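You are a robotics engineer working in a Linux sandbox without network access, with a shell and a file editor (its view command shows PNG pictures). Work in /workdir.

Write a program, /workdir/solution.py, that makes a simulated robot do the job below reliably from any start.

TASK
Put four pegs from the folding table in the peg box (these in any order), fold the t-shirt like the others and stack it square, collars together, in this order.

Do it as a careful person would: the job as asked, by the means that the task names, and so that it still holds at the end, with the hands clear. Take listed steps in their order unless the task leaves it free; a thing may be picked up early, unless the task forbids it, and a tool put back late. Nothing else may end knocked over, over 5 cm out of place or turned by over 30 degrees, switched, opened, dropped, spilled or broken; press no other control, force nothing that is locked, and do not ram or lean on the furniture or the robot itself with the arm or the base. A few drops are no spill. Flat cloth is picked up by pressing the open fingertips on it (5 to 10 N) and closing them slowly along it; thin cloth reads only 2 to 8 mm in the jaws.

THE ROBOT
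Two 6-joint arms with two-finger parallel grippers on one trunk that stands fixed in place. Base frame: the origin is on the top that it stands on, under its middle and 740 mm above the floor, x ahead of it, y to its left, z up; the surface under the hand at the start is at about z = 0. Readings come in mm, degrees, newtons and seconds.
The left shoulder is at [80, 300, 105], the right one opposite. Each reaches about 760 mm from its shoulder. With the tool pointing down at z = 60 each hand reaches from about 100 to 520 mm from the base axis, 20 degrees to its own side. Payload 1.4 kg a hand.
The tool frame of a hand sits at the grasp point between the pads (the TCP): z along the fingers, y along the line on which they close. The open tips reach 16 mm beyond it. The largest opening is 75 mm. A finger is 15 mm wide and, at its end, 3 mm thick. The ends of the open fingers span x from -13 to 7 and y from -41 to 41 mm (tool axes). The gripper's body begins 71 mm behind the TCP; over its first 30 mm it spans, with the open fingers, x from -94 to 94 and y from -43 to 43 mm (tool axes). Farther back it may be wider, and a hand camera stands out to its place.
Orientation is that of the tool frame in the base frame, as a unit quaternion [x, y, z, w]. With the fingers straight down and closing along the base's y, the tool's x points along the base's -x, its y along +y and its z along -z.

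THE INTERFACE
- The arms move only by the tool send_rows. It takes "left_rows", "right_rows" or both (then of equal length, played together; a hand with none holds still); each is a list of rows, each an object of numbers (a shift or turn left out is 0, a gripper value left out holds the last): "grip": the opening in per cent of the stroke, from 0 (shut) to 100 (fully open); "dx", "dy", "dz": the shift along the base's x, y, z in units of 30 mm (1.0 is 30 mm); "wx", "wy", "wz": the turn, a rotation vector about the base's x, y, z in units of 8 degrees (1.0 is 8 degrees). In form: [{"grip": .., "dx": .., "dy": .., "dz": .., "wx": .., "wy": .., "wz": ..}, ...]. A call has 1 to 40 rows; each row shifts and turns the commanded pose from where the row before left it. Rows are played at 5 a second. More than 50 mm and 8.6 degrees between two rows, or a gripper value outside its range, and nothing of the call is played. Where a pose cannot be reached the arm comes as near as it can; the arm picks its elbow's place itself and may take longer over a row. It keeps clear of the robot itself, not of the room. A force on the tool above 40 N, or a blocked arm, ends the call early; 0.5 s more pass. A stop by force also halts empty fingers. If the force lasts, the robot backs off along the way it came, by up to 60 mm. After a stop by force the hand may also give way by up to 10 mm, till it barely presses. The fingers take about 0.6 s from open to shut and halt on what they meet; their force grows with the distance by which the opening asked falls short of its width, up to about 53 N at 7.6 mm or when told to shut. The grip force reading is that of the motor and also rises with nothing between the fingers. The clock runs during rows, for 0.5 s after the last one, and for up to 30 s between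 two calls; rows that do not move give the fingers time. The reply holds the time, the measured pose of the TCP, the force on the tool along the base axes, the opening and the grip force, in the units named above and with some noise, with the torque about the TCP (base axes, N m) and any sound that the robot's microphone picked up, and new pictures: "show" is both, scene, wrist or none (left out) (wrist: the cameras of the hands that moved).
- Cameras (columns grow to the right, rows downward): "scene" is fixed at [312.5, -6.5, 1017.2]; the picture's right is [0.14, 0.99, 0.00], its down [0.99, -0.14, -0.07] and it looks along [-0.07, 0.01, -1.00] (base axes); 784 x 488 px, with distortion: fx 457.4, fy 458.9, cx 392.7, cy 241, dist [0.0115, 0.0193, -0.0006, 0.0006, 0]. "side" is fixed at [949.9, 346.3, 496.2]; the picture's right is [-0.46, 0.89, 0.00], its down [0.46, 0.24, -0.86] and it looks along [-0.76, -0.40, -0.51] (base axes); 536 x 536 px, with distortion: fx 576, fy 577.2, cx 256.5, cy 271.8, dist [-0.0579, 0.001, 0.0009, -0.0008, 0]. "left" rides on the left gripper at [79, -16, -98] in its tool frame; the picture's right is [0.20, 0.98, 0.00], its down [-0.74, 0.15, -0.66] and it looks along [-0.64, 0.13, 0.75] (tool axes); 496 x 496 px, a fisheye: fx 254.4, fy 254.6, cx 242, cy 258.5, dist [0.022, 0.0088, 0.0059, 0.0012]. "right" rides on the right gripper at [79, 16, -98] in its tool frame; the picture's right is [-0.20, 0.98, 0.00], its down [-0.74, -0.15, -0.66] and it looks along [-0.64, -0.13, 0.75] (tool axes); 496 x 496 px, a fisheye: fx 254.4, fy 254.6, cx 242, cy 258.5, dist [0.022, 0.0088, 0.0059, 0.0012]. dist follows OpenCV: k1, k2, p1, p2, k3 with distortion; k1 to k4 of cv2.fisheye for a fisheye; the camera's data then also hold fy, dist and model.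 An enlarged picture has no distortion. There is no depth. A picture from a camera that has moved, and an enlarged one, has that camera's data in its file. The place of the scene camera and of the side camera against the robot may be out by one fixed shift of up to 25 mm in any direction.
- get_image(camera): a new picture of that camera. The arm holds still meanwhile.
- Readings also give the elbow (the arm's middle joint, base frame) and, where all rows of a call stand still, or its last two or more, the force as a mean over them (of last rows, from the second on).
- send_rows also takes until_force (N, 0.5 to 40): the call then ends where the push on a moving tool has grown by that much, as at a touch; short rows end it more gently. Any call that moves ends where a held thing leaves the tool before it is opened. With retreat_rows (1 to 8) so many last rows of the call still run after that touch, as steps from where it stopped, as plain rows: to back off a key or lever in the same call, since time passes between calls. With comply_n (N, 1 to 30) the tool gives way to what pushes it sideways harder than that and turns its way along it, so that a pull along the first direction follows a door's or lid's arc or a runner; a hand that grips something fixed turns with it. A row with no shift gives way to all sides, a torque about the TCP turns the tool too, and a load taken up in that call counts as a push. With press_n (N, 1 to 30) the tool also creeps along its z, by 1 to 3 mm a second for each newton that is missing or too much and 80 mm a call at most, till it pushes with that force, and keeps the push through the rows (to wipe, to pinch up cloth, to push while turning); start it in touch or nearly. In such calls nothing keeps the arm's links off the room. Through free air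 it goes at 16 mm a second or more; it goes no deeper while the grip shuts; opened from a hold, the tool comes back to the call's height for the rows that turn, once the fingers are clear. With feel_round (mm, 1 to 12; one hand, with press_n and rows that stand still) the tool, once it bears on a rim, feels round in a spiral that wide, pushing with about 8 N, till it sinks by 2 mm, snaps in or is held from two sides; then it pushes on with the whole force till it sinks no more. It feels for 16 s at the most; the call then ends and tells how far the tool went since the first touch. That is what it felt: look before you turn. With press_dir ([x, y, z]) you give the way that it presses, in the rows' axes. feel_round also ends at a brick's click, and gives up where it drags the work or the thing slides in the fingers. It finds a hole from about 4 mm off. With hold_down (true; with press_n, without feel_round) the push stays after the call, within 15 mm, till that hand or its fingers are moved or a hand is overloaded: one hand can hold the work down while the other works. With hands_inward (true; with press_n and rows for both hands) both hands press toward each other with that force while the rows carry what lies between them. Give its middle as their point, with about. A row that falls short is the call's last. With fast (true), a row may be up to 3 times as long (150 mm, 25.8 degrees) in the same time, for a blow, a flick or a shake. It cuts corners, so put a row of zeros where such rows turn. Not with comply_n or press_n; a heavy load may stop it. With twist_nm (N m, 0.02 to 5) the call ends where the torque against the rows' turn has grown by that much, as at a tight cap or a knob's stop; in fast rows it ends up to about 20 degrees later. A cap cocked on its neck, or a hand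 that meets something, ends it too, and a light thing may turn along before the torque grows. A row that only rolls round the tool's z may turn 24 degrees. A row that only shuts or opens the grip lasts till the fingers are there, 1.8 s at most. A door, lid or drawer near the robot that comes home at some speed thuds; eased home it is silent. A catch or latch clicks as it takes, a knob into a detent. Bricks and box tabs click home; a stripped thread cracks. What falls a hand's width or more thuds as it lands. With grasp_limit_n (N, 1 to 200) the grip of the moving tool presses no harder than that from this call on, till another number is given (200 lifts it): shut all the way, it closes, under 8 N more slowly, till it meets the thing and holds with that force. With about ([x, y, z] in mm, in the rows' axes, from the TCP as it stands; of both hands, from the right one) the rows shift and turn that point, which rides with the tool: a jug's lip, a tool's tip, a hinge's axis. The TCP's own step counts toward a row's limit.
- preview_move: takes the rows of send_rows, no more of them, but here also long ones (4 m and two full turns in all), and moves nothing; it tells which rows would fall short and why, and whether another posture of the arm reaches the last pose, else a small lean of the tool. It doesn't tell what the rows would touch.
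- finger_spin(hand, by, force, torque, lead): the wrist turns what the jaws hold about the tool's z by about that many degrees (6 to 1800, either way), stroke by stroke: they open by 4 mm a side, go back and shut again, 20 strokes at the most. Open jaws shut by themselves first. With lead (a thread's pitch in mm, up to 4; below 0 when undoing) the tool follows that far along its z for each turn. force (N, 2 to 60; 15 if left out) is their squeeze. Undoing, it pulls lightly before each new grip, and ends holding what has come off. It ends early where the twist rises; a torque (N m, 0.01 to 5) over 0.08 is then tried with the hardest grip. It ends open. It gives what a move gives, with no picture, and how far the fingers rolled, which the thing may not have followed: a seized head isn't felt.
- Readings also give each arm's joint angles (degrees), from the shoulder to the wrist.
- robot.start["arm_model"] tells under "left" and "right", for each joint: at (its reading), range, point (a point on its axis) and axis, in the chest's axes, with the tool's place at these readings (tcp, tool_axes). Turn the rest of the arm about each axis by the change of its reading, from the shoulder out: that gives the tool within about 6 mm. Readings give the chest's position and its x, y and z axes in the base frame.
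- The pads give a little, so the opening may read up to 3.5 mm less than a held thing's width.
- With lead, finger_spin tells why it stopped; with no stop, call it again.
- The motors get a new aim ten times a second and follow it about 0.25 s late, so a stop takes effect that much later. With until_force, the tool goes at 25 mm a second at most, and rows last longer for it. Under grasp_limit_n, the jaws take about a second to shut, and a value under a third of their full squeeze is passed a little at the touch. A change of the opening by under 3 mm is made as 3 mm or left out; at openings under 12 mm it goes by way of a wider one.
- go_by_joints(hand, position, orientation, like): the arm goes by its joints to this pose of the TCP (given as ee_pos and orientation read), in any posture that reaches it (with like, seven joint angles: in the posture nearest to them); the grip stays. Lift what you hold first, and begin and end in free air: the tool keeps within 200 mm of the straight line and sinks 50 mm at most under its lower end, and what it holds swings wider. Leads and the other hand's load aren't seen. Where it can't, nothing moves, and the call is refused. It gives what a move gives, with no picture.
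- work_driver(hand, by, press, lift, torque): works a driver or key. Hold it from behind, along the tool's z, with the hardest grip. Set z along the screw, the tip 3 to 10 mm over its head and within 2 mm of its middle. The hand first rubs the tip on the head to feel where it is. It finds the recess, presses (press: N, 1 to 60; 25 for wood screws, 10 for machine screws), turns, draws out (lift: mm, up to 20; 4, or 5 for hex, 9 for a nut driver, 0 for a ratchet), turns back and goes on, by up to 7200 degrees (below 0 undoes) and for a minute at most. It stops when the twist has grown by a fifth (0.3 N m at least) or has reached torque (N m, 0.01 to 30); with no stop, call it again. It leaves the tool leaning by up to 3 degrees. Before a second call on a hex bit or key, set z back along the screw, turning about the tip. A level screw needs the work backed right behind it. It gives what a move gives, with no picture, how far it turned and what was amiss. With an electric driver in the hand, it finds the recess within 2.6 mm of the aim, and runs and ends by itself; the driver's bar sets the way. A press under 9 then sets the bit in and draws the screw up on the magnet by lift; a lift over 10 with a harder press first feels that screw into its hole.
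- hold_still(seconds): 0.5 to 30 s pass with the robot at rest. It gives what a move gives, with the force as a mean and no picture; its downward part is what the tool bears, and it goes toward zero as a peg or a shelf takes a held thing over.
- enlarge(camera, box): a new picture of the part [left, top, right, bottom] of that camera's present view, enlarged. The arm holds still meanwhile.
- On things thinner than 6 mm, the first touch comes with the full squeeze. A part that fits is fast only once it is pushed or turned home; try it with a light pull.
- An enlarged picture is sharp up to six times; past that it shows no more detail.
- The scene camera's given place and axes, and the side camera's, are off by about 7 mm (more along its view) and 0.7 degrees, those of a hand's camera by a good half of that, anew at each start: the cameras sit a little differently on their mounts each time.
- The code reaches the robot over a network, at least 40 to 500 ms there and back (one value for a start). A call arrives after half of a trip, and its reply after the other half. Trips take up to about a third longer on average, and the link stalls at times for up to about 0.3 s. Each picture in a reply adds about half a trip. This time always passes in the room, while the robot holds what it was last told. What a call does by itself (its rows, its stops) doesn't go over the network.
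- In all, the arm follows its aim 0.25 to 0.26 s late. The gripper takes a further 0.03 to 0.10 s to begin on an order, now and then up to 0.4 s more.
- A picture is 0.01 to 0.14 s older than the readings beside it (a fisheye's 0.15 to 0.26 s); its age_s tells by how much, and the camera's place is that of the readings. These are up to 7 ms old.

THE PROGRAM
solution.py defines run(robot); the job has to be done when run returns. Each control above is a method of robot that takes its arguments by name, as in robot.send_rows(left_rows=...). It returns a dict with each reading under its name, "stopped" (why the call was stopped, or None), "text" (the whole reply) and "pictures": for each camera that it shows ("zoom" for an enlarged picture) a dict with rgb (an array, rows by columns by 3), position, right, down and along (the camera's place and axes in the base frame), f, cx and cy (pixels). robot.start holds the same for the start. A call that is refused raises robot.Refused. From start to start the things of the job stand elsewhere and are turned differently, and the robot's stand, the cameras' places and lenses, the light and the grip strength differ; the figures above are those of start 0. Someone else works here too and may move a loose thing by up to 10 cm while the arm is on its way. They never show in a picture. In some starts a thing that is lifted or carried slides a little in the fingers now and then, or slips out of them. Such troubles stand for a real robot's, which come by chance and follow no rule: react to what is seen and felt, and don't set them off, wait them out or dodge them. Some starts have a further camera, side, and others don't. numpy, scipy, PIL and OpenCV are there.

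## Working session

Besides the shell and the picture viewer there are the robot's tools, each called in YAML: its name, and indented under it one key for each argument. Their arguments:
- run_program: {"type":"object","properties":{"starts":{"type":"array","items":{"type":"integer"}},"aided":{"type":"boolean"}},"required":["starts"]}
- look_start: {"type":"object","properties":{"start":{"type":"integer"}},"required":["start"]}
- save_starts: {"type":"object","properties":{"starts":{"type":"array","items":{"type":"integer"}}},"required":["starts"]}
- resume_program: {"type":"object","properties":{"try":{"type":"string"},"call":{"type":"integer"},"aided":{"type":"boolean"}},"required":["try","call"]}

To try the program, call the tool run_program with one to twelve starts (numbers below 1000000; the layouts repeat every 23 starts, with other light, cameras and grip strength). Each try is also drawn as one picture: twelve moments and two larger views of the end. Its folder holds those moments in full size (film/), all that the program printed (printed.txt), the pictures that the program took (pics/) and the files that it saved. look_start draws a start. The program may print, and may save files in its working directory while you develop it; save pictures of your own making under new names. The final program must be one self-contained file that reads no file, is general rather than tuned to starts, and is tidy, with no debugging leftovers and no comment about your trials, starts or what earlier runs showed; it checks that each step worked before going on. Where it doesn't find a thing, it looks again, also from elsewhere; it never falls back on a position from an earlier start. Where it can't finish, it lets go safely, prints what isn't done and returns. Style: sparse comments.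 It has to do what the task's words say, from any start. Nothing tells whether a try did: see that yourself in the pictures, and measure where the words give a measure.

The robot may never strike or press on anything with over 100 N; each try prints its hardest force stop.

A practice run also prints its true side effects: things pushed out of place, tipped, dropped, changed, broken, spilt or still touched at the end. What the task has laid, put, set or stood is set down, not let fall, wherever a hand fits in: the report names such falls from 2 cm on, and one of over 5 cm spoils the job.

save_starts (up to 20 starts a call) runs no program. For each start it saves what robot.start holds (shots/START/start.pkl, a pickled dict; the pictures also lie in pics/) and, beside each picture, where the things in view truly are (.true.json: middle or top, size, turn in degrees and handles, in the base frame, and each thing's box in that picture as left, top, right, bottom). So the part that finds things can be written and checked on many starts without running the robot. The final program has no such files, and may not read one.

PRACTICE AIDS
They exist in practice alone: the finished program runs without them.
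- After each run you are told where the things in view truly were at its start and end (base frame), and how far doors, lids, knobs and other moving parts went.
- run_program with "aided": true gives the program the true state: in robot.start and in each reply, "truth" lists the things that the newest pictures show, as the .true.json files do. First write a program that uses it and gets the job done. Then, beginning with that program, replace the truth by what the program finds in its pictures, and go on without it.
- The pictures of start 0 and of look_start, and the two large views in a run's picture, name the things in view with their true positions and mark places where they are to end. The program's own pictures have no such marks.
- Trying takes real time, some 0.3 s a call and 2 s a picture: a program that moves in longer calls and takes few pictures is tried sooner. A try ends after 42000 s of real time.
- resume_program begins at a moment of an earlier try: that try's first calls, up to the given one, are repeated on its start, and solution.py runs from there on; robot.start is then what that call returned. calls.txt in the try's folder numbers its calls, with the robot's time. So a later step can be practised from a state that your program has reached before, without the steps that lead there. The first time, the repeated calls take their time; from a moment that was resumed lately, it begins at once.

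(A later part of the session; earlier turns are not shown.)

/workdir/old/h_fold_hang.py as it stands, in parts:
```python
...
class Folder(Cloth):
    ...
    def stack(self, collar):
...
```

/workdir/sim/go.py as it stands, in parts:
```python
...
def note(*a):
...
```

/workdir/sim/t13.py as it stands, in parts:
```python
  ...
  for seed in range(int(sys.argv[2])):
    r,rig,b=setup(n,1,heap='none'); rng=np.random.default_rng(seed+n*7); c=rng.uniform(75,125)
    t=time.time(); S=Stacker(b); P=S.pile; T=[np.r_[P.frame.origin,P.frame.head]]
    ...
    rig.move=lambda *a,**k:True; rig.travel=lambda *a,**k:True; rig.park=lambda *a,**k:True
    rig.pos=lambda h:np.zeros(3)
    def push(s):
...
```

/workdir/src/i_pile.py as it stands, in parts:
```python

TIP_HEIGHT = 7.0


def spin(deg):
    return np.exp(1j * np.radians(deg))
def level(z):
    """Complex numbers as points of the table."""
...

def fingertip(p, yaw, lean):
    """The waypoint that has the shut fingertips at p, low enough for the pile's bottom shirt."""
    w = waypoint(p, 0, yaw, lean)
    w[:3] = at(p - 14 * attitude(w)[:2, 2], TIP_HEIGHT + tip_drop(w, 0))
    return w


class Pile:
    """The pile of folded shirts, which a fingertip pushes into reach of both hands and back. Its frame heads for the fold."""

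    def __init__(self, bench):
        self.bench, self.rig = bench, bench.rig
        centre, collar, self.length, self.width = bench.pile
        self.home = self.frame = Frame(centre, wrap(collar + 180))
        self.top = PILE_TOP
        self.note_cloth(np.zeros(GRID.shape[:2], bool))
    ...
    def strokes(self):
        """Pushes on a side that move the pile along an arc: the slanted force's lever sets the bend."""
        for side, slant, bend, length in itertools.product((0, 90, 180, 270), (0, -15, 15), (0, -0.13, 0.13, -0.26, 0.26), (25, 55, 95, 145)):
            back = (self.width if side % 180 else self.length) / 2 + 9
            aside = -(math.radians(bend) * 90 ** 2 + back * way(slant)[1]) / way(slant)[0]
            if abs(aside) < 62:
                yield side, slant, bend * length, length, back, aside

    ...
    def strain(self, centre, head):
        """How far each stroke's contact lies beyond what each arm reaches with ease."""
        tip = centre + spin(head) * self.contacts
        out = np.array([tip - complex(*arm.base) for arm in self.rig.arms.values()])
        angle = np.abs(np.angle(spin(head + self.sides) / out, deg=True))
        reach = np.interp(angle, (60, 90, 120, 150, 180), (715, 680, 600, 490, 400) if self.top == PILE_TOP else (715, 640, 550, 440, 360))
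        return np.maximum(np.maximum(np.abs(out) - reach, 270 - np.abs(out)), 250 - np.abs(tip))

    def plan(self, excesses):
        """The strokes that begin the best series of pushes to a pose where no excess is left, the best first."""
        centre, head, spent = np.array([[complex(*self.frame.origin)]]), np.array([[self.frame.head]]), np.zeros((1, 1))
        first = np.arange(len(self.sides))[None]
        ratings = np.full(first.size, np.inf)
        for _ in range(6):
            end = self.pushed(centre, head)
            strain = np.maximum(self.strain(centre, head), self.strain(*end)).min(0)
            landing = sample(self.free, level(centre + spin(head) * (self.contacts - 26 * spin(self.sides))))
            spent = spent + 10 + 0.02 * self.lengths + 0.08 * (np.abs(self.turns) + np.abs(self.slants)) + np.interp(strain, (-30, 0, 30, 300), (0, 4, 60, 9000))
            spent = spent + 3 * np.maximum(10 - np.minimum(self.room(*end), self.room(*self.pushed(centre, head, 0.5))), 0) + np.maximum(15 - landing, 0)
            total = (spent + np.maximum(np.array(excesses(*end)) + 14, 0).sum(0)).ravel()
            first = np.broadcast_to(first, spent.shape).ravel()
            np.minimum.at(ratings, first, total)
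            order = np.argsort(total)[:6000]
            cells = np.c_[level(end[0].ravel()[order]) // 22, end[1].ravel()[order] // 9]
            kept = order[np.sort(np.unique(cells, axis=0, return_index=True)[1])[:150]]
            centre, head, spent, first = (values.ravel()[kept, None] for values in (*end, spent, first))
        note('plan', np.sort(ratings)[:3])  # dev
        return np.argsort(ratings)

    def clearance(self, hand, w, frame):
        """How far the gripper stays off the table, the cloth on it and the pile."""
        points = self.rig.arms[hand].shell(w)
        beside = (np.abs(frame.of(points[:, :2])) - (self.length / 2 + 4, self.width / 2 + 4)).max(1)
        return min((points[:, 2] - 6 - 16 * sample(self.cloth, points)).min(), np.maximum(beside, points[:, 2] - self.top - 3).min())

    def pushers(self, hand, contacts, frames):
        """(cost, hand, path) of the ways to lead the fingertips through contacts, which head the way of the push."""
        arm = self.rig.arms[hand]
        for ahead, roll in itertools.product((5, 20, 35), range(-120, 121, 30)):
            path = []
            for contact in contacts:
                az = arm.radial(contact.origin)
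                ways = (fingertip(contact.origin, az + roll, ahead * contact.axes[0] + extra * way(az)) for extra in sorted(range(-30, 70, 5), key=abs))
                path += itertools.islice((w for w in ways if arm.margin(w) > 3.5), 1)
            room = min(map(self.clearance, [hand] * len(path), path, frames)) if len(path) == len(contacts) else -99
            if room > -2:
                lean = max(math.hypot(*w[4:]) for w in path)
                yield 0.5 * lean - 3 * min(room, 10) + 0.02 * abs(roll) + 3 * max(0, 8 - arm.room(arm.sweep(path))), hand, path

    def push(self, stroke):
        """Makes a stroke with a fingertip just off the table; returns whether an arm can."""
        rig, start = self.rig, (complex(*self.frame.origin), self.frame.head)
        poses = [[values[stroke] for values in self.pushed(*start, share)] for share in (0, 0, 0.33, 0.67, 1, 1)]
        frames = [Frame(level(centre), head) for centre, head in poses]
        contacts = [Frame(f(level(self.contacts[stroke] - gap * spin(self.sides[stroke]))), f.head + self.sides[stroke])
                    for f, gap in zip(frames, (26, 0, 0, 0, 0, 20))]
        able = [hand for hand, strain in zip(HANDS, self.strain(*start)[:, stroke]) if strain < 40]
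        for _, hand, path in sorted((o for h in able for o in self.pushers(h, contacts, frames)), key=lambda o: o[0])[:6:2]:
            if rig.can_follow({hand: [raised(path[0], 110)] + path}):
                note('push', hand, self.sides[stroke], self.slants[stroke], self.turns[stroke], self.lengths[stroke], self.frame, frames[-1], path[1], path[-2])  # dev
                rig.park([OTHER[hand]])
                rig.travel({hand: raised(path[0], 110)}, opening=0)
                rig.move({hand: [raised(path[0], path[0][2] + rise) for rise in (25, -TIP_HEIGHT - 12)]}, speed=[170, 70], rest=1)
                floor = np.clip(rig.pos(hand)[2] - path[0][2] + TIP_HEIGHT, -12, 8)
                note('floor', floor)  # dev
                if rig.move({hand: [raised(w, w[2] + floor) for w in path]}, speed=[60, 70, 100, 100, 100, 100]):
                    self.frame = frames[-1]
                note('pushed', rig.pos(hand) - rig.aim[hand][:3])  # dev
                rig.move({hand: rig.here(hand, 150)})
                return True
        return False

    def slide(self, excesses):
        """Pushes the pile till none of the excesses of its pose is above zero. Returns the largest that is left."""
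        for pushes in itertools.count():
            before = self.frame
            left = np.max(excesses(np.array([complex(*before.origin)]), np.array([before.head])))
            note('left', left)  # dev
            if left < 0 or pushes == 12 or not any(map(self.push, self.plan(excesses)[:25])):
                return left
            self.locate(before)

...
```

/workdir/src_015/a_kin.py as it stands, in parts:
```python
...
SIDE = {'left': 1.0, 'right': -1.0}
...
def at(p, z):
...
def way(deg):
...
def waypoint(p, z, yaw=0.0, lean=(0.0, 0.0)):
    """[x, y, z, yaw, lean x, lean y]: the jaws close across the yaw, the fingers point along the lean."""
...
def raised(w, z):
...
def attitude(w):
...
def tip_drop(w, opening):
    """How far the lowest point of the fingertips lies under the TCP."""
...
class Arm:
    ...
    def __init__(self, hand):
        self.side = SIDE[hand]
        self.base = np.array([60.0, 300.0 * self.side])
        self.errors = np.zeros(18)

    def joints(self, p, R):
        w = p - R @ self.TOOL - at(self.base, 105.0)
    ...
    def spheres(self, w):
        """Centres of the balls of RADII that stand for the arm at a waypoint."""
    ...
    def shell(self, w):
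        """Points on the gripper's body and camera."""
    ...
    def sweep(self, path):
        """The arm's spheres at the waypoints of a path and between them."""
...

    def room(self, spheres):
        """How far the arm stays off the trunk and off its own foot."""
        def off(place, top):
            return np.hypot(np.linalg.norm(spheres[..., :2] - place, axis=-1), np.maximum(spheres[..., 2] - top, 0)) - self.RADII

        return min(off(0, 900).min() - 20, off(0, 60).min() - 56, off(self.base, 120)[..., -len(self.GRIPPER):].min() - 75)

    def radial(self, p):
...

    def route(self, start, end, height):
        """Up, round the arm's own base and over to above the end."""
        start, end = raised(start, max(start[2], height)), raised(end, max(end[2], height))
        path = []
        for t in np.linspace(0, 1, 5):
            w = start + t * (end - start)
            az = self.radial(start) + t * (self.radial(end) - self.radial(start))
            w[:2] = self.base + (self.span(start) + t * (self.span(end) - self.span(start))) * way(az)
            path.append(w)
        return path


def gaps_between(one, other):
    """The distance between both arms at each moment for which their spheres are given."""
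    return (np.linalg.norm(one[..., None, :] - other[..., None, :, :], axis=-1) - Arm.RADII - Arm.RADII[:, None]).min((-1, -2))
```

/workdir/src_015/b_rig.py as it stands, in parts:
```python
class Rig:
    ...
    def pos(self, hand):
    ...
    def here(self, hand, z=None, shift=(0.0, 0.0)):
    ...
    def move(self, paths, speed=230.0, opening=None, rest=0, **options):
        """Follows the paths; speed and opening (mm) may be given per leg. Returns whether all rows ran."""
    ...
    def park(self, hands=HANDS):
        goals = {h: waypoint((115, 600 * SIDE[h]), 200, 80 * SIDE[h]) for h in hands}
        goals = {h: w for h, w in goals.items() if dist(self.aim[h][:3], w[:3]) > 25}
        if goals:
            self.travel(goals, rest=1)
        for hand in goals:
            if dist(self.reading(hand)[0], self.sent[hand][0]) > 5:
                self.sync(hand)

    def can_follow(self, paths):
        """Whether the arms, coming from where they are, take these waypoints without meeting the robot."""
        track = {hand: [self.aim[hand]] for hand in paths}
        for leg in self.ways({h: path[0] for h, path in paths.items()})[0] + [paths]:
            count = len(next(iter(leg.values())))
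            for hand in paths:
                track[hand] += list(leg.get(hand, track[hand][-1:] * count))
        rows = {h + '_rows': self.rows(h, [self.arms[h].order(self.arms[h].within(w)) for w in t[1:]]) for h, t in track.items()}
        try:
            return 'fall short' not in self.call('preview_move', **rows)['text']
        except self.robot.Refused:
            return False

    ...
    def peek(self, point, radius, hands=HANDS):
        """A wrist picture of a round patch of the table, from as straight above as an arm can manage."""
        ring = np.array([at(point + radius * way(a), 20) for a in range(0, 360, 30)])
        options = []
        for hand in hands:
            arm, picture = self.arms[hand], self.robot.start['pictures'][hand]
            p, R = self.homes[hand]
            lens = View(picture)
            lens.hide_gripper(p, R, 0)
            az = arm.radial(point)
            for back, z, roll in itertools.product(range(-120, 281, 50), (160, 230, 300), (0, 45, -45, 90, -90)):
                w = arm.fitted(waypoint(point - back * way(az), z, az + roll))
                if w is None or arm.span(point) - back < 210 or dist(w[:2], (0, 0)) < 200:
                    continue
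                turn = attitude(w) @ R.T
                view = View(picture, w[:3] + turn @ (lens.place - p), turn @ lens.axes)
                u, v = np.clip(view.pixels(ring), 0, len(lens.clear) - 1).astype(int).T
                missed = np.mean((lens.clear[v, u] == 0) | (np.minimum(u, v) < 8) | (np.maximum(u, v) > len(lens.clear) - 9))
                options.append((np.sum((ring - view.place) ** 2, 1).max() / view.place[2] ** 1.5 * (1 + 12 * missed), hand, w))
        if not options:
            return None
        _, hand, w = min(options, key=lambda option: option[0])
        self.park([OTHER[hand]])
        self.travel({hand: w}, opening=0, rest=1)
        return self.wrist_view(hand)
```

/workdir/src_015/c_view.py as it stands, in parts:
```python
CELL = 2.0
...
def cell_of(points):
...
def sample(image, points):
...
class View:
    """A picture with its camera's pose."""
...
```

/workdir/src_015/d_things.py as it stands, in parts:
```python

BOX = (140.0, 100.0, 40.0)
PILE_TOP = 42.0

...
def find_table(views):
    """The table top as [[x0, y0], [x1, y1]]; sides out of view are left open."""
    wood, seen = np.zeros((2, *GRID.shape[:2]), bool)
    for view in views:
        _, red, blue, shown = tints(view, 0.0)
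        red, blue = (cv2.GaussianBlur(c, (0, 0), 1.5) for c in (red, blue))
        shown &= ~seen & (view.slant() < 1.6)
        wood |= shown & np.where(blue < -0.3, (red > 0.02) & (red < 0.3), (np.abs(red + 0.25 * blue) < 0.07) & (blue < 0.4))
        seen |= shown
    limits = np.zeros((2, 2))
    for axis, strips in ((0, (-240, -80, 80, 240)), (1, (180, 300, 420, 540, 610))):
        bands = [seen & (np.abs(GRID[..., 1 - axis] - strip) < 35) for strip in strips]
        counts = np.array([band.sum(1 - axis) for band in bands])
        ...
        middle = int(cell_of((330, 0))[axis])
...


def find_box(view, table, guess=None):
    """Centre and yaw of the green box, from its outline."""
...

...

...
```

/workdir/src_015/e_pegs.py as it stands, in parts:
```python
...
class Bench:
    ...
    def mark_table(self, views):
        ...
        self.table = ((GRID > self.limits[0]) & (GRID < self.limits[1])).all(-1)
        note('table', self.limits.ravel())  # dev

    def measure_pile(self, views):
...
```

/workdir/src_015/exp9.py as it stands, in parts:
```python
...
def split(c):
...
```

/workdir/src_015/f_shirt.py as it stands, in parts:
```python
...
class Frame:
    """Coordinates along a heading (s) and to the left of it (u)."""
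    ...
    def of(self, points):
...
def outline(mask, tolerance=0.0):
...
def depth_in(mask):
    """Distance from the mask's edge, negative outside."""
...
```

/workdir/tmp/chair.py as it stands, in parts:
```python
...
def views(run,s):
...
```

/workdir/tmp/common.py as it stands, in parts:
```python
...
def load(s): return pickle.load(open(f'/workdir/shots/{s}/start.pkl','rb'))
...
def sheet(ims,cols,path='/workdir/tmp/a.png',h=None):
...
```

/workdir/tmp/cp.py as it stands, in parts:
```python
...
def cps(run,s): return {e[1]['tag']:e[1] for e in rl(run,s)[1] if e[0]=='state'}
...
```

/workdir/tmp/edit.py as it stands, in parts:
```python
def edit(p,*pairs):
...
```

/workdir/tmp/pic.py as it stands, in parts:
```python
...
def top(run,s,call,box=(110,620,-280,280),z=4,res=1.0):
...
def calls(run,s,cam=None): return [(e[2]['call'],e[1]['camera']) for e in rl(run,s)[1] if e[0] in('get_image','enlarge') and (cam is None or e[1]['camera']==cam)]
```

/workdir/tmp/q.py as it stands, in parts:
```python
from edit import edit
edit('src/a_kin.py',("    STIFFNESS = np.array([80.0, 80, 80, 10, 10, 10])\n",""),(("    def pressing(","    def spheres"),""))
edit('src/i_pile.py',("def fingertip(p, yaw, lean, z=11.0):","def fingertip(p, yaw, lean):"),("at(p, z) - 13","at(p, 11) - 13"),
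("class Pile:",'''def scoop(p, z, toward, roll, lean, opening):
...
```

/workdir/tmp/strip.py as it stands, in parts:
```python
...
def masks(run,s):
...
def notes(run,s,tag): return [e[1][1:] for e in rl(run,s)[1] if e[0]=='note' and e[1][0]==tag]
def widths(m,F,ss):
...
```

```bash
cd /workdir; ls sim; wc -l sim/*.py
```

```text
cloth.py
fake.py
go.py
heaps
jit.py
packet_a.npy
packet_b.npy
packet_c.npy
t0.py
t1.py
t10.py
t11.py
t12.py
t13.py
t14.py
t2.py
t3.py
t4.py
t5.py
t6.py
t7.py
t8.py
t9.py
  124 sim/cloth.py
  144 sim/fake.py
   27 sim/go.py
  121 sim/jit.py
   12 sim/t0.py
    5 sim/t1.py
   15 sim/t10.py
   10 sim/t11.py
   38 sim/t12.py
   42 sim/t13.py
   13 sim/t14.py
    9 sim/t2.py
   10 sim/t3.py
    5 sim/t4.py
    9 sim/t5.py
   14 sim/t6.py
   27 sim/t7.py
   13 sim/t8.py
   12 sim/t9.py
  650 total
```

```bash
cd /workdir && cat tmp/cp.py tmp/lib.py; for s in 0 1 2 4 5 7 8 11 12 18 19 20; do echo "== $s"; grep -E "^(VARIANT|CHECKPOINT|TRUTH|packet|strip|left folded|open|FAILED|SPOILT|END)" runs/010_start$s/log.txt | cut -c1-210 | grep -v -E "CHECKPOINT (heap|slid)" | grep -v "TRUTH \(slid\|back\)" | cut -c1-140| head -14; done 2>&1 | head -130
```

```text
from pic import *
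def cps(run,s): return {e[1]['tag']:e[1] for e in rl(run,s)[1] if e[0]=='state'}
def after(run,s,call,n=1): return [c for c,cam in calls(run,s) if c>call][:n]
import sys,glob; sys.path.insert(0,'/workdir/tmp')
from common import *
import time
for f in sorted(glob.glob('/workdir/src/[a-j]_*.py')): exec(compile(open(f).read(),f,'exec'))
def show(a,x0=-80,x1=900,y0=-660,y1=660):
    a=np.asarray(a)
    if a.dtype==bool: a=a*255.
    if a.ndim==2: a=np.dstack([a]*3)
    i0,j0=cell_of((x0,y0)).astype(int); i1,j1=cell_of((x1,y1)).astype(int)
    return np.ascontiguousarray(np.clip(a[i0:i1,j0:j1],0,255).astype(np.uint8)[::-1,::-1])
def draw(im,pts,col=(255,0,0),closed=True):
    cv2.polylines(im,[np.round(cell_of(pts)[:,::-1]*16).astype(np.int32)],closed,col,1,cv2.LINE_8,4)
def dot(im,p,col=(255,0,0),r=3): cv2.circle(im,tuple(np.round(cell_of(p)[::-1]).astype(int).tolist()),r,col,-1)
def tmask(lim): return ((GRID>lim[0])&(GRID<lim[1])).all(-1)
== 0
VARIANT i {'corner': 90, 'end': [0, 35, 16, 64], 'sweep': 9} 604.53
open 4.37 -9.77 [112.9, -2.0] -1.08
CHECKPOINT spread 269
left folded [116.8, -2.9] -1.24 169.3 245.88
strip [336.5, 48.3] 188.05 409.15 338.08
CHECKPOINT strip 286
TRUTH strip 288 [['blue t-shi', [340.0, 21.0, 7.0], None, None], ['folded yel', [452.0, 347.0, 31.0], [189.0, 229.0, 21.0], 84.0], ['folded 
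FAILED the pile is out of reach
END 2391.74
== 1
VARIANT i {'corner': 90, 'end': [90, 24, 12, 66], 'sweep': 9} 427.25
open 4.9 -32.09 [114.6, -0.7] 0.75
CHECKPOINT spread 144
left folded [114.8, -2.0] 1.85 86.92 89.7
strip [329.1, -2.7] 2.56 432.18 196.52
CHECKPOINT strip 160
TRUTH strip 162 [['blue t-shi', [333.0, -1.0, 9.0], None, None]]
FAILED the pile is out of reach
END 2172.29
== 2
VARIANT i {'corner': 90, 'end': [90, 35, 10, 64], 'sweep': 9} 486.26
open 5.82 10.07 [101.7, 1.1] -1.63
CHECKPOINT spread 156
left folded [106.9, 11.3] -2.68 92.29 94.11
strip [326.2, 6.1] 177.14 420.34 178.26
CHECKPOINT strip 175
TRUTH strip 177 [['blue t-shi', [328.0, 3.0, 10.0], None, None]]
CHECKPOINT stacked 205
TRUTH stacked 207 [['blue t-shi', [379.0, 248.0, 49.0], None, None], ['folded yel', [411.0, 236.0, 31.0], [189.0, 229.0, 21.0], 85.0], ['fol
END 2658.21
== 4
VARIANT H {'corner': 90, 'end': [0, 35, 16, 64], 'sweep': 35} 497.91
open 5.66 -10.81 [120.6, -1.3] -3.12
CHECKPOINT spread 160
left folded [124.2, 10.3] -5.21 80.67 84.1
strip [347.8, -15.7] 171.23 412.68 181.74
CHECKPOINT strip 176
TRUTH strip 178 [['blue t-shi', [349.0, -14.0, 10.0], None, None], ['folded yel', [681.0, -121.0, 31.0], [189.0, 229.0, 21.0], -20.0], ['fol
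packet [[241.9, 0.6], -9.74] 191.46 184.56 2371.1
CHECKPOINT packet 188
TRUTH packet 190 [['blue t-shi', [246.0, 2.0, 17.0], None, None]]
CHECKPOINT stacked 218
TRUTH stacked 220 [['blue t-shi', [532.0, 76.0, 14.0], None, None], ['folded yel', [715.0, -103.0, 31.0], [189.0, 229.0, 21.0], -59.0], ['fo
END 3473.12
== 5
VARIANT i {'corner': 0, 'end': [90, 24, 10, 66], 'sweep': 25} 473.5
open 5.93 14.58 [100.3, -0.4] -0.22
open 4.3 -6.74 [86.0, -1.9] -0.07
CHECKPOINT spread 223
left folded [83.2, 3.6] 0.44 74.84 76.75
strip [316.2, -5.1] 1.1 399.76 172.68
CHECKPOINT strip 239
TRUTH strip 241 [['blue t-shi', [312.0, -6.0, 10.0], None, None]]
CHECKPOINT stacked 282
TRUTH stacked 284 [['blue t-shi', [390.0, 215.0, 56.0], None, None], ['folded yel', [427.0, 222.0, 31.0], [189.0, 229.0, 21.0], 97.0], ['fol
END 3730.44
== 7
VARIANT i {'corner': 90, 'end': [45, 35, 14, 72], 'sweep': 25} 418.05
open 13.06 6.95 [110.5, 9.7] 5.25
CHECKPOINT spread 185
left folded [115.2, 20.9] 3.75 87.14 90.6
strip [334.1, 26.3] 4.52 426.61 197.95
CHECKPOINT strip 205
TRUTH strip 207 [['blue t-shi', [341.0, 29.0, 9.0], None, None]]
FAILED the pile is out of reach
END 2846.25
== 8
VARIANT D {'corner': 0, 'end': [90, 24, 10, 66], 'sweep': 25} 388.9
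open 7.99 -7.86 [105.2, 13.2] -4.68
CHECKPOINT spread 149
left folded [101.3, 5.2] -1.95 93.05 97.35
strip [321.6, 7.9] 176.14 416.48 176.68
CHECKPOINT strip 173
TRUTH strip 175 [['blue t-shi', [323.0, 6.0, 10.0], None, None], ['folded yel', [710.0, -77.0, 31.0], [189.0, 229.0, 21.0], -30.0], ['folded
packet [[177.0, 9.6], 0.64] 212.77 178.02 1947.21
CHECKPOINT packet 188
TRUTH packet 190 [['blue t-shi', [201.0, 9.0, 19.0], None, None]]
CHECKPOINT stacked 264
TRUTH stacked 266 [['blue t-shi', [651.0, -100.0, 54.0], None, None], ['folded red', [712.0, -127.0, 10.0], [189.0, 229.0, 21.0], -23.0], ['
END 3277.55
== 11
VARIANT D {'corner': 90, 'end': [45, 35, 14, 72], 'sweep': 25} 473.45
open 4.75 1.78 [94.5, 3.6] 1.25
CHECKPOINT spread 145
left folded [97.0, 12.8] 0.48 79.39 90.69
strip [326.9, 9.2] 178.34 402.64 190.46
CHECKPOINT strip 162
TRUTH strip 164 [['blue t-shi', [326.0, 8.0, 10.0], None, None], ['folded yel', [691.0, -65.0, 31.0], [189.0, 229.0, 21.0], -14.0], ['folded
packet [[187.6, 9.6], 0.83] 211.78 201.96 2502.29
CHECKPOINT packet 174
TRUTH packet 176 [['blue t-shi', [200.0, 10.0, 16.0], None, None]]
FAILED the cloth slipped or the arm was stopped
END 3199.59
== 12
VARIANT i {'corner': 0, 'end': [0, 26, 11, 64], 'sweep': 25} 445.67
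open 5.57 0.28 [105.8, 2.3] 1.08
CHECKPOINT spread 191
left folded [106.6, 4.6] 1.49 89.73 96.73
strip [331.9, 12.0] 3.93 411.97 179.73
CHECKPOINT strip 209
TRUTH strip 211 [['blue t-shi', [332.0, 15.0, 11.0], None, None]]
FAILED the pile is out of reach
END 3195.67
== 18
VARIANT i {'corner': 0, 'end': [45, 26, 11, 74], 'sweep': 9} 525.46
open 16.77 22.09 [114.9, 11.0] 4.36
open 4.41 3.02 [101.6, -5.1] 3.13
CHECKPOINT spread 178
left folded [100.0, 2.7] 3.03 85.3 87.52
strip [314.7, 2.4] 4.81 434.32 193.64
CHECKPOINT strip 194
TRUTH strip 196 [['blue t-shi', [330.0, 5.0, 9.0], None, None]]
FAILED the pile is out of reach
END 2819.81
== 19
VARIANT H {'corner': 0, 'end': [0, 26, 11, 64], 'sweep': 25} 454.89
open 5.32 7.07 [89.4, 8.1] -2.69
CHECKPOINT spread 180
left folded [93.0, 12.3] -2.23 77.69 80.19
strip [317.1, -3.2] 175.65 407.79 179.08
CHECKPOINT strip 196
TRUTH strip 198 [['blue t-shi', [321.0, -5.0, 11.0], None, None], ['folded yel', [720.0, -133.0, 31.0], [189.0, 229.0, 21.0], 11.0], ['folde
packet [[202.4, 9.4], -8.98] 199.95 184.33 2169.11
CHECKPOINT packet 208
TRUTH packet 210 [['blue t-shi', [214.0, 4.0, 19.0], None, None]]
CHECKPOINT stacked 238
TRUTH stacked 240 [['blue t-shi', [493.0, -17.0, 14.0], None, None], ['folded yel', [725.0, -104.0, 31.0], [189.0, 229.0, 21.0], -23.0], ['f
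END 3048.34
== 20
```

```bash
cd /workdir/tmp && cat > v10.py <<'E'
from cp import *
ims=[]
for s in (1,4,8,11,19,7):
    c=cps('010',s)
    for tag in ('spread','strip','packet'):
        if tag in c:
            k=c[tag]['call']
            pre=[x for x,cam in calls('010',s) if x<=k]
            post=[x for x,cam in calls('010',s) if x>k]
            call=pre[-1] if tag=='spread' else post[0]
            ims.append(top('010',s,call,(40,580,-270,270),8,1.6))
        else: ims.append(np.zeros((338,338,3),np.uint8))
sheet(ims,6)
E
python3 v10.py
```

```text
(no output)
```

View /workdir/tmp/a.png

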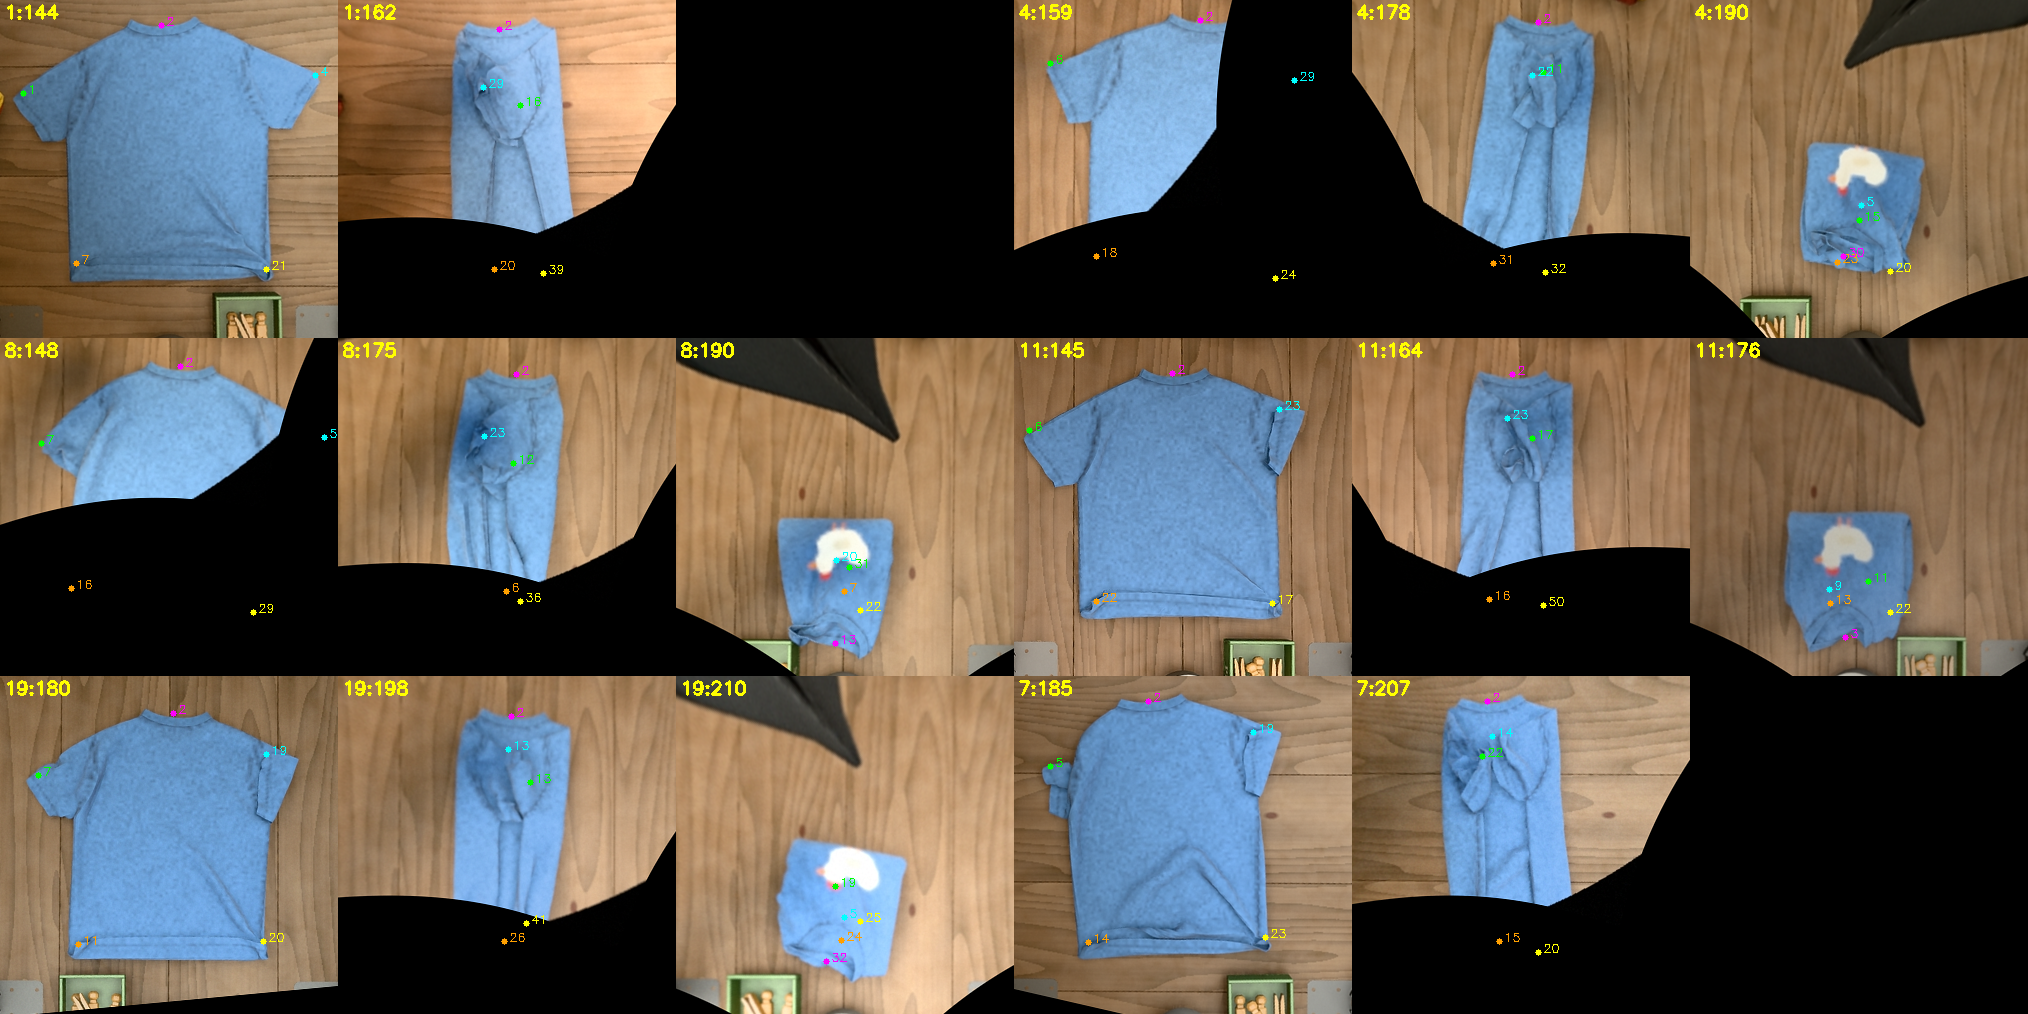

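```bash
cd /workdir && cp -r src src_016 && cd tmp && cat > e1.py <<'E'
from edit import edit
edit('src/d_things.py',
("BOX = (140.0, 100.0, 40.0)\n","TABLE = (704.0, 1004.0)\nBOX = (140.0, 100.0, 40.0)\n"),
(('    """The table top as [[x0','    wood, seen = np.zeros'),'    """The table top as [[x0, y0], [x1, y1]]: where wood ends along its edges, with the robot standing on it."""\n'),
(("    limits = np.zeros((2, 2))","def find_box"),'''    pad, band = 200, 20
    sums = cv2.integral(np.pad(np.where(seen, wood - 0.5, 0), pad))

    def total(low, high):
        return sums[high[0], high[1]] - sums[low[0], high[1]] - sums[high[0], low[1]] + sums[low[0], low[1]]

    fits = []
    for size in np.array([TABLE, TABLE[::-1]]):
        corners = np.stack(np.meshgrid(np.arange(-200, -30, CELL), np.arange(340 - size[1], -339, CELL)), -1).reshape(-1, 2)
        low, high = (pad + np.round(cell_of(c)).astype(int).T for c in (corners, corners + size))
        scores = 2 * total(low, high) - total(low + band, high - band) - total(low - band, high + band)
        fits.append((scores.max(), corners[scores.argmax()] + [(0, 0), size]))
    return max(fits, key=lambda fit: fit[0])[1]


'''))
E
python3 e1.py && cat > t_table.py <<'E'
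from chair import *
for s in range(40):
    st=load(s); print(s%23,find_table([View(st['pictures']['scene'])]).ravel().astype(int).tolist(),end='\n' if s%4==3 else '  ')
for run,ss in (('016',(0,2,4,7,8,10,11,13,18,19,20,22)),):
    for s in ss:
        V=views(run,s); print(run,s,find_table(V[:1]).ravel().astype(int).tolist(),find_table(V[:13]).ravel().astype(int).tolist())
E
python3 t_table.py
```

```text
0 [-42, -378, 662, 626]  1 [-46, -360, 658, 644]  2 [-52, -346, 652, 658]  3 [-44, -454, 660, 550]
4 [-48, -340, 956, 364]  5 [-52, -378, 652, 626]  6 [-56, -550, 648, 454]  7 [-84, -416, 620, 588]
8 [-46, -364, 958, 340]  9 [-68, -352, 636, 652]  10 [-54, -352, 950, 352]  11 [-38, -364, 966, 340]
12 [-64, -344, 640, 660]  13 [-70, -548, 634, 456]  14 [-32, -390, 672, 614]  15 [-46, -378, 658, 626]
16 [-50, -354, 654, 650]  17 [-48, -456, 656, 548]  18 [-176, -366, 528, 638]  19 [-64, -364, 940, 340]
20 [-128, -358, 576, 646]  21 [-42, -474, 662, 530]  22 [-104, -352, 900, 352]  0 [-66, -352, 638, 652]
1 [-52, -356, 652, 648]  2 [-66, -368, 638, 636]  3 [-52, -450, 652, 554]  4 [-52, -346, 952, 358]
5 [-52, -364, 652, 640]  6 [-80, -558, 624, 446]  7 [-100, -408, 604, 596]  8 [-80, -364, 924, 340]
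9 [-74, -364, 630, 640]  10 [-80, -342, 924, 362]  11 [-74, -360, 930, 344]  12 [-32, -496, 672, 508]
13 [-68, -556, 636, 448]  14 [-40, -364, 664, 640]  15 [-34, -360, 670, 644]  16 [-46, -352, 658, 652]
016 0 [-54, -358, 650, 646] [-54, -358, 650, 646]
016 2 [-54, -356, 650, 648] [-54, -356, 650, 648]
016 4 [-60, -352, 944, 352] [-60, -352, 944, 352]
016 7 [-100, -408, 604, 596] [-100, -408, 604, 596]
016 8 [-62, -352, 942, 352] [-62, -352, 942, 352]
016 10 [-60, -350, 944, 354] [-60, -350, 944, 354]
016 11 [-60, -350, 944, 354] [-60, -350, 944, 354]
016 13 [-54, -558, 650, 446] [-54, -558, 650, 446]
016 18 [-158, -356, 546, 648] [-158, -356, 546, 648]
016 19 [-60, -350, 944, 354] [-60, -350, 944, 354]
016 20 [-154, -360, 550, 644] [-154, -360, 550, 644]
016 22 [-60, -352, 944, 352] [-60, -350, 944, 354]
```

```bash
cd /workdir/tmp && cat > e2.py <<'E'
from edit import edit
edit('src/a_kin.py',
("        self.errors = np.zeros(18)\n","        self.errors = np.zeros(18)\n        self.fence = np.array([2000.0, 2000.0])\n"),
(("    def room(self, spheres):","        def off(place"),'''    def off_fence(self, points):
        """The distance from the corner, beyond the table's left end, in which the chair stands."""
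        return np.linalg.norm(np.maximum(self.fence - points[..., :2], 0), axis=-1)

    def chair_room(self, spheres):
        return (np.hypot(self.off_fence(spheres), np.maximum(spheres[..., 2] - 350, 0)) - self.RADII).min()

    def room(self, spheres):
        """How far the arm stays off the trunk, its own foot and the chair."""
'''),
("off(self.base, 120)[..., -len(self.GRIPPER):].min() - 75)","off(self.base, 120)[..., -len(self.GRIPPER):].min() - 75,\n                   self.chair_room(spheres))"),
(("    def route(self","def gaps_between"),'''    def route(self, start, end, height):
        """Up, round the arm's own base and over to above the end; drawn in where it passes the chair."""
        start, end = raised(start, max(start[2], height)), raised(end, max(end[2], height))
        for shares, widest in ((np.linspace(0, 1, 5), 9999), ((0, 0, 0.5, 1, 1), 270)):
            path = [start + t * (end - start) for t in shares]
            for w, t in zip(path[1:4], shares[1:]):
                span = min(self.span(start) + t * (self.span(end) - self.span(start)), widest)
                w[:2] = self.base + span * way(self.radial(start) + t * (self.radial(end) - self.radial(start)))
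            gaps = self.off_fence(np.array(path))
            if gaps.min() > 260 or self.chair_room(self.sweep(path[1:4])) > min(30, self.chair_room(self.sweep(path)[[0, -1]])):
                break
        return path


'''))
edit('src/b_rig.py',
("waypoint((115, 600 * SIDE[h]), 200, 80 * SIDE[h])","waypoint((112, 590 * SIDE[h]), 200, 80 * SIDE[h])"),
('''without meeting the robot."""
''','''without meeting the robot or the chair."""
        if any(self.arms[h].chair_room(self.arms[h].sweep(path)) < 0 for h, path in paths.items()):
            return False
'''),
("                turn = attitude(w) @ R.T\n","                if arm.off_fence(w) < 260 and arm.chair_room(arm.sweep(w)) < 20:\n                    continue\n                turn = attitude(w) @ R.T\n"))
edit('src/e_pegs.py',
("        note('table', self.limits.ravel())  # dev\n","""        if self.limits[1, 0] < 800:
            self.rig.arms['left'].fence = self.limits[1] - (165, 0)
        note('table', self.limits.ravel())  # dev
"""))
edit('src/i_pile.py',
("TIP_HEIGHT = 7.0\n\n\n",""),
(("def fingertip(","class Pile"),'''def fingertip(arm, p, yaw, lean):
    """The waypoint that has the shut fingertips skim the table at p; a far-reaching arm is soft and has to bear down."""
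    w = waypoint(p, 0, yaw, lean)
    w[:3] = at(p - 14 * attitude(w)[:2, 2], np.interp(arm.span(p), (380, 660), (3, -17)) + tip_drop(w, 0))
    return w


'''),
("(0, -0.13, 0.13, -0.26, 0.26), (25, 55, 95, 145)","(0, -0.15, 0.15, -0.3, 0.3), (25, 55, 95, 145)"),
("* 90 ** 2","* 72 ** 2"),
(("        tip = centre + spin(head) * self.contacts","    def plan(self"),'''        tip, ahead = centre + spin(head) * self.contacts, spin(head + self.sides)
        reaches = (735, 720, 690, 660, 620, 580, 470, 380) if self.top == PILE_TOP else (735, 715, 680, 635, 570, 490, 420, 360)
        strains = []
        for arm in self.rig.arms.values():
            out = tip - complex(*arm.base)
            reach = np.interp(np.abs(np.angle(ahead / out, deg=True)), (60, 75, 90, 105, 120, 135, 150, 180), reaches)
            strains.append(np.max([np.abs(out) - reach, 200 - np.abs(out), 230 - np.abs(tip), -5 * (62 + arm.side * np.angle(out, deg=True)),
                                   2 * (70 - arm.off_fence(level(tip - 60 * ahead)))], 0))
        return np.array(strains)

'''),
("itertools.product((5, 20, 35), range(-120, 121, 30))","itertools.product((8, 22, 35), range(-120, 121, 30))"),
("(fingertip(contact.origin, az","(fingertip(arm, contact.origin, az"),
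("            room = min(map(self.clearance, [hand] * len(path), path, frames)) if len(path) == len(contacts) else -99\n",
 "            room = min(self.clearance(hand, *pair) for pair in zip(path, frames)) if len(path) == len(contacts) else -99\n"),
("        points = self.rig.arms[hand].shell(w)\n","        points = self.rig.arms[hand].shell(raised(w, tip_drop(w, 0)))\n"),
("(points[:, 2] - 6 - 16 * sample(self.cloth, points)).min()","(points[:, 2] - 2 - 20 * sample(self.cloth, points)).min()"),
("yield 0.5 * lean - 3","yield 0.5 * lean + 14 * (ahead < 20) - 3"),
('"""Makes a stroke with a fingertip just off the table;','"""Makes a stroke with a fingertip on the bottom shirt;'),
(("                rig.move({hand: [raised(path[0], path[0][2] + rise)","                return True"),'''                rig.move({hand: [raised(path[0], 50), path[0]]}, speed=[170, 80], rest=1)
                note('floor', rig.pos(hand)[2] - tip_drop(path[0], 0))  # dev
                if rig.pos(hand)[2] < tip_drop(path[0], 0) + 12 and rig.move({hand: path[1:-1]}, speed=[70, 100, 100, 100], rest=1):
                    self.frame = frames[-1]
                note('pushed', rig.pos(hand) - rig.aim[hand][:3], rig.pos(hand)[2] - tip_drop(path[-2], 0))  # dev
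                back = rig.here(hand, shift=path[-1][:2] - path[-2][:2])
                rig.move({hand: [raised(back, back[2] + 15), raised(back, 150)]}, speed=[100, 230])
'''),
("            if left < 0 or pushes == 12 or","            if left < 2.5 * max(0, pushes - 3) or pushes == 12 or"),
)
E
python3 e2.py && cd .. && sed -i 's/c=rng.uniform(75,125)/c=rng.uniform(62,90)/; s/    rig.pos=lambda h:np.zeros(3)/    rig.pos=lambda h:np.zeros(3); lim=r.lim; rig.arms["left"].fence=lim[1]-(165,0) if lim[1][0]<800 else np.array([2e3,2e3])/' sim/t13.py && cat sim/go.py && cd sim && (timeout 550 python3 t13.py '(0,2,7,13,18,20,9,14)' 1 > /tmp/o1.txt 2>&1 & timeout 550 python3 t13.py '(4,8,10,11,19,22,1,5)' 1 > /tmp/o2.txt 2>&1; wait; cat /tmp/o1.txt /tmp/o2.txt | cut -c1-260)
```

```text
import sys,glob,time,pickle; sys.path.insert(0,'/workdir/sim')
from fake import *
for f in sorted(glob.glob('/workdir/src/[a-j]_*.py')): exec(compile(open(f).read(),f,'exec'))
def _fmt(x):
    if isinstance(x, np.ndarray): return np.round(x).astype(int).tolist()
    if isinstance(x, (float, np.floating)): return round(float(x), 1)
    if isinstance(x, (list, tuple)): return [_fmt(y) for y in x]
    if isinstance(x, Frame): return _fmt([x.origin,x.head])
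    if isinstance(x, dict): return {k: _fmt(y) for k, y in x.items()}
    return x
FILM=[]; LOG=[]; R=[None]; VERB=[0]
def note(*a):
    if a[0]=='mask': FILM.append(label(R[0].overview(260),len(FILM))); return
    LOG.append(a)
    if VERB[0]>1 or VERB[0] and a[0] not in('stretch','lacking','pinch'): print(*[_fmt(x) for x in a])
def setup(n,seed=0,**kw):
    r=R[0]=Fake(n,seed,**kw); rig=Rig(r); b=Bench(rig); b.limits=r.lim.astype(float); b.table=((GRID>r.lim[0])&(GRID<r.lim[1])).all(-1); b.pile=r.pile; b.box=(np.array([31.,-124]),180.)
    return r,rig,b
def film(r,every=1,size=260,side=False,cols=7,crop=None):
    ims=[]; keep=r.c.p.copy()
    for t,p,hands in r.film[::every]:
        r.c.X[:,:3]=p; im=r.overview(size,side).copy(); k=size/860
        for h,q in hands.items():
            if not side: cv2.circle(im,(int(size*.55-q[1]*k),int(size*.5-(q[0]-400)*k)),3,(255,0,0),-1)
        if crop: im=im[int(size*crop[0]):int(size*crop[1]),int(size*crop[2]):int(size*crop[3])]
        ims.append(label(im,f'{t:.1f} '+' '.join(str(int(q[2])) for q in hands.values())))
    r.c.X[:,:3]=keep; sheet(ims,cols)
0 c80 -12 [451 201 -26] -17 [-4  2  4] fails 0 l270/145/-21:L31 | l90/145/21:L22 2s
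2 c85 0 [447 188 -13] -9 [ 10 -12   1] fails 13 l90/55/16:L23 l270/95/0:L34 l90/95/28:L41 l270/25/0:L22 l270/25/0:L22 l90/55/-16:L35 l270/145/0:L22 l270/145/-43:L35 | l90/145/0:L22 l90/95/14:L22 8s
7 c72 -19 [463 173 -29] -3 [ 6 14 -7] fails 0 l270/145/0:L35 l270/145/-21:L22 l90/25/-7:L22 | l90/145/43:L36 l90/145/-21:L35 4s
13 c70 -7 [473 137 -19] -10 [-9  3 -7] fails 0 l270/95/0:L22 r0/95/-14:L26 | l270/95/28:L35 r90/145/0:L22 r90/95/-28:L35 3s
18 c62 -27 [435 192 -29] -12 [4 1 4] fails 0 l270/145/-21:L22 r90/55/-8:L22 l0/145/0:L35 | r180/145/0:L51 l270/25/7:L22 l90/95/28:L22 4s
20 c81 -28 [432 198 -29] -13 [9 3 2] fails 0 l0/95/-14:L22 l270/145/0:L22 | l90/95/28:L22 l270/95/0:L22 l90/145/0:L22 l90/25/-3:L22 4s
9 c78 -12 [430 206 -30] -9 [12  8  4] fails 0 l270/145/-21:L22 l270/95/-14:L22 | l90/145/43:L22 l90/95/0:L22 3s
14 c88 -13 [452 195 -24] -9 [14  8  4] fails 0 l270/145/0:L22 l270/145/-43:L22 l90/25/-7:L22 | l90/145/43:L22 l90/145/21:L22 l270/25/-3:L22 4s
4 c86 -14 [482 125 -41] -12 [11  1 -1] fails 0 r180/95/14:L52 l0/95/14:L54 r180/145/21:L50 r180/145/21:L56 l270/25/7:L30 | l0/145/-21:L35 l0/145/-43:L51 l90/55/-16:L35 5s
8 c82 -16 [477 162 -36] 2 [-19  22   5] fails 0 r180/95/28:L60 l0/145/0:L54 l0/25/7:L57 r180/145/21:L52 r180/145/21:L53 l270/25/7:L28 r180/55/16:L55 | l0/55/-16:L22 l0/145/-43:L24 l0/55/0:L30 l90/95/-28:L35 7s
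10 c73 -18 [435 162 -37] -16 [4 9 5] fails 0 r180/95/14:L59 l0/145/0:L58 r180/145/21:L48 r180/145/21:L50 r180/95/0:L44 | l0/145/-21:L22 l0/145/0:L35 l0/55/-16:L31 r90/95/-28:L35 6s
11 c84 -2 [458 154 -42] -16 [ 2 -1  0] fails 0 l0/95/14:L57 r180/95/14:L51 r180/145/21:L52 r180/145/21:L53 | l0/55/-16:L22 l0/145/-21:L22 l0/55/-8:L22 l90/95/-28:L35 5s
19 c89 -12 [510 124 -42] -6 [18  1  2] fails 0 r180/145/0:L57 r180/95/-14:L61 l0/145/0:L47 l0/55/8:L30 r180/95/28:L46 r180/145/21:L57 | l0/145/-21:L22 l0/55/0:L22 l0/145/-21:L50 6s
22 c78 -16 [492 144 -41] -12 [ 7  0 -4] fails 0 l0/55/-16:L54 r180/55/-8:L52 r180/145/21:L53 r180/95/14:L52 r180/55/8:L52 l270/55/8:L30 | l0/145/-21:L22 l90/25/3:L22 l0/145/0:L35 6s
1 c80 -5 [446 199 -19] -15 [-4 -9  5] fails 0 l0/145/0:L35 l270/95/0:L33 | l90/145/43:L22 l90/95/-28:L35 l270/55/-8:L29 3s
5 c71 -13 [418 225 -25] -7 [-13  17  -3] fails 0 l270/95/-14:L22 l270/95/-28:L22 | l90/95/28:L22 l90/95/14:L22 3s
```

```bash
cd /workdir/tmp && cat > strip2.py <<'E'
from strip import *
run='010'
for s in (1,2,4,5,7,8,11,12,18,19,20):
    c=cps(run,s); M=masks(run,s)
    if 'strip' not in c: continue
    m=[m for k,m in M if k<=c['strip']['call']]
    o=notes(run,s,'open')[-1]; F=Frame(o[2],o[3]); lf=notes(run,s,'left folded')[-1]
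    m0=[m for k,m in M if k<=c['spread']['call']][-1]
    pat=F.of(outline(m0)); pat=pat[(pat[:,1]<50)&(pat[:,0]>40)][::3]; depth=depth_in(m[-2])-1
    fit=optimize.least_squares(lambda x: sample(depth, Frame(F.origin + x[:2] - 100, F.head + (x[2] - 100) / 3)(pat)),np.full(3, 100.0), diff_step=0.01, loss='soft_l1', f_scale=3).x - 100
    G=Frame(F.origin+fit[:2],F.head+fit[2]/3)
    ss=(50,120,210,300,380)
    print('%2d'%s,notes(run,s,'VARIANT')[0][1].get('corner'),'pile w',round(c['strip']['pile'][3]),'moved',np.round(fit/(1,1,3),1),'L',widths(m[-2],G,ss).replace('/',' ').split()[::2],'|',widths(m[-1],G,ss),' old line off',np.round([G.of(Frame(lf[0],lf[1])(k,0))[1] for k in (20,345)]), round(lf[2]))
E
python3 strip2.py
```

```text
 1 90 pile w 185 moved [-3.3  4.8 -0.4] L ['83', '85', '86', '84', '79'] |   81/-106   85/-106   86/ -97   82/ -91   77/ -84  old line off [-6.  3.] 87
 2 90 pile w 181 moved [ 0.8 11.2 -1.8] L ['91', '93', '94', '93', '82'] |   89/ -77   91/ -81   94/ -79   93/ -76   82/ -75  old line off [-0.  4.] 92
 4 90 pile w 179 moved [-1.3 10.5 -1. ] L ['76', '83', '80', '72', '66'] |   84/ -67   89/ -86   83/ -96   72/-100   64/ -98  old line off [ 1. -5.] 81
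 5 0 pile w 183 moved [-4.5  7.1 -0.6] L ['51', '66', '79', '80', '79'] |   45/ -66   64/ -87   77/ -92   78/ -89   77/ -85  old line off [-1.  5.] 75
 7 90 pile w 180 moved [-1.5  5.  -0.7] L ['83', '90', '93', '90', '81'] |   81/-101   87/-104   91/ -99   87/-100   81/-103  old line off [5. 1.] 87
 8 0 pile w 181 moved [-9.5 -2.4  1.2] L ['66', '82', '96', '97', '88'] |   68/ -57   84/ -67   97/ -74   95/ -75   84/ -74  old line off [-5.  4.] 93
11 90 pile w 179 moved [-2.4 14.4 -2. ] L ['60', '81', '78', '77', '72'] |   60/ -83   85/ -98   80/ -95   75/ -94   70/ -93  old line off [-5.  2.] 79
12 0 pile w 183 moved [-3.2 -1.9  0.7] L ['60', '77', '91', '98', '92'] |   62/ -64   75/ -74   89/ -76   96/ -75   90/ -78  old line off [4. 2.] 90
18 0 pile w 184 moved [-5.8  9.9 -0.7] L ['41', '64', '86', '86', '87'] |   41/ -89   64/ -96   82/ -97   84/ -97   83/-100  old line off [-2.  1.] 85
19 0 pile w 181 moved [-2.9  4.5 -0.2] L ['62', '75', '80', '82', '82'] |   62/ -64   73/ -76   78/ -88   80/ -93   78/ -95  old line off [0. 4.] 78
20 90 pile w 184 moved [-2.9  1.7  0. ] L ['82', '96', '95', '91', '85'] |   78/ -99   90/ -98   91/ -94   89/ -93   83/ -90  old line off [-9.  3.] 95
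```

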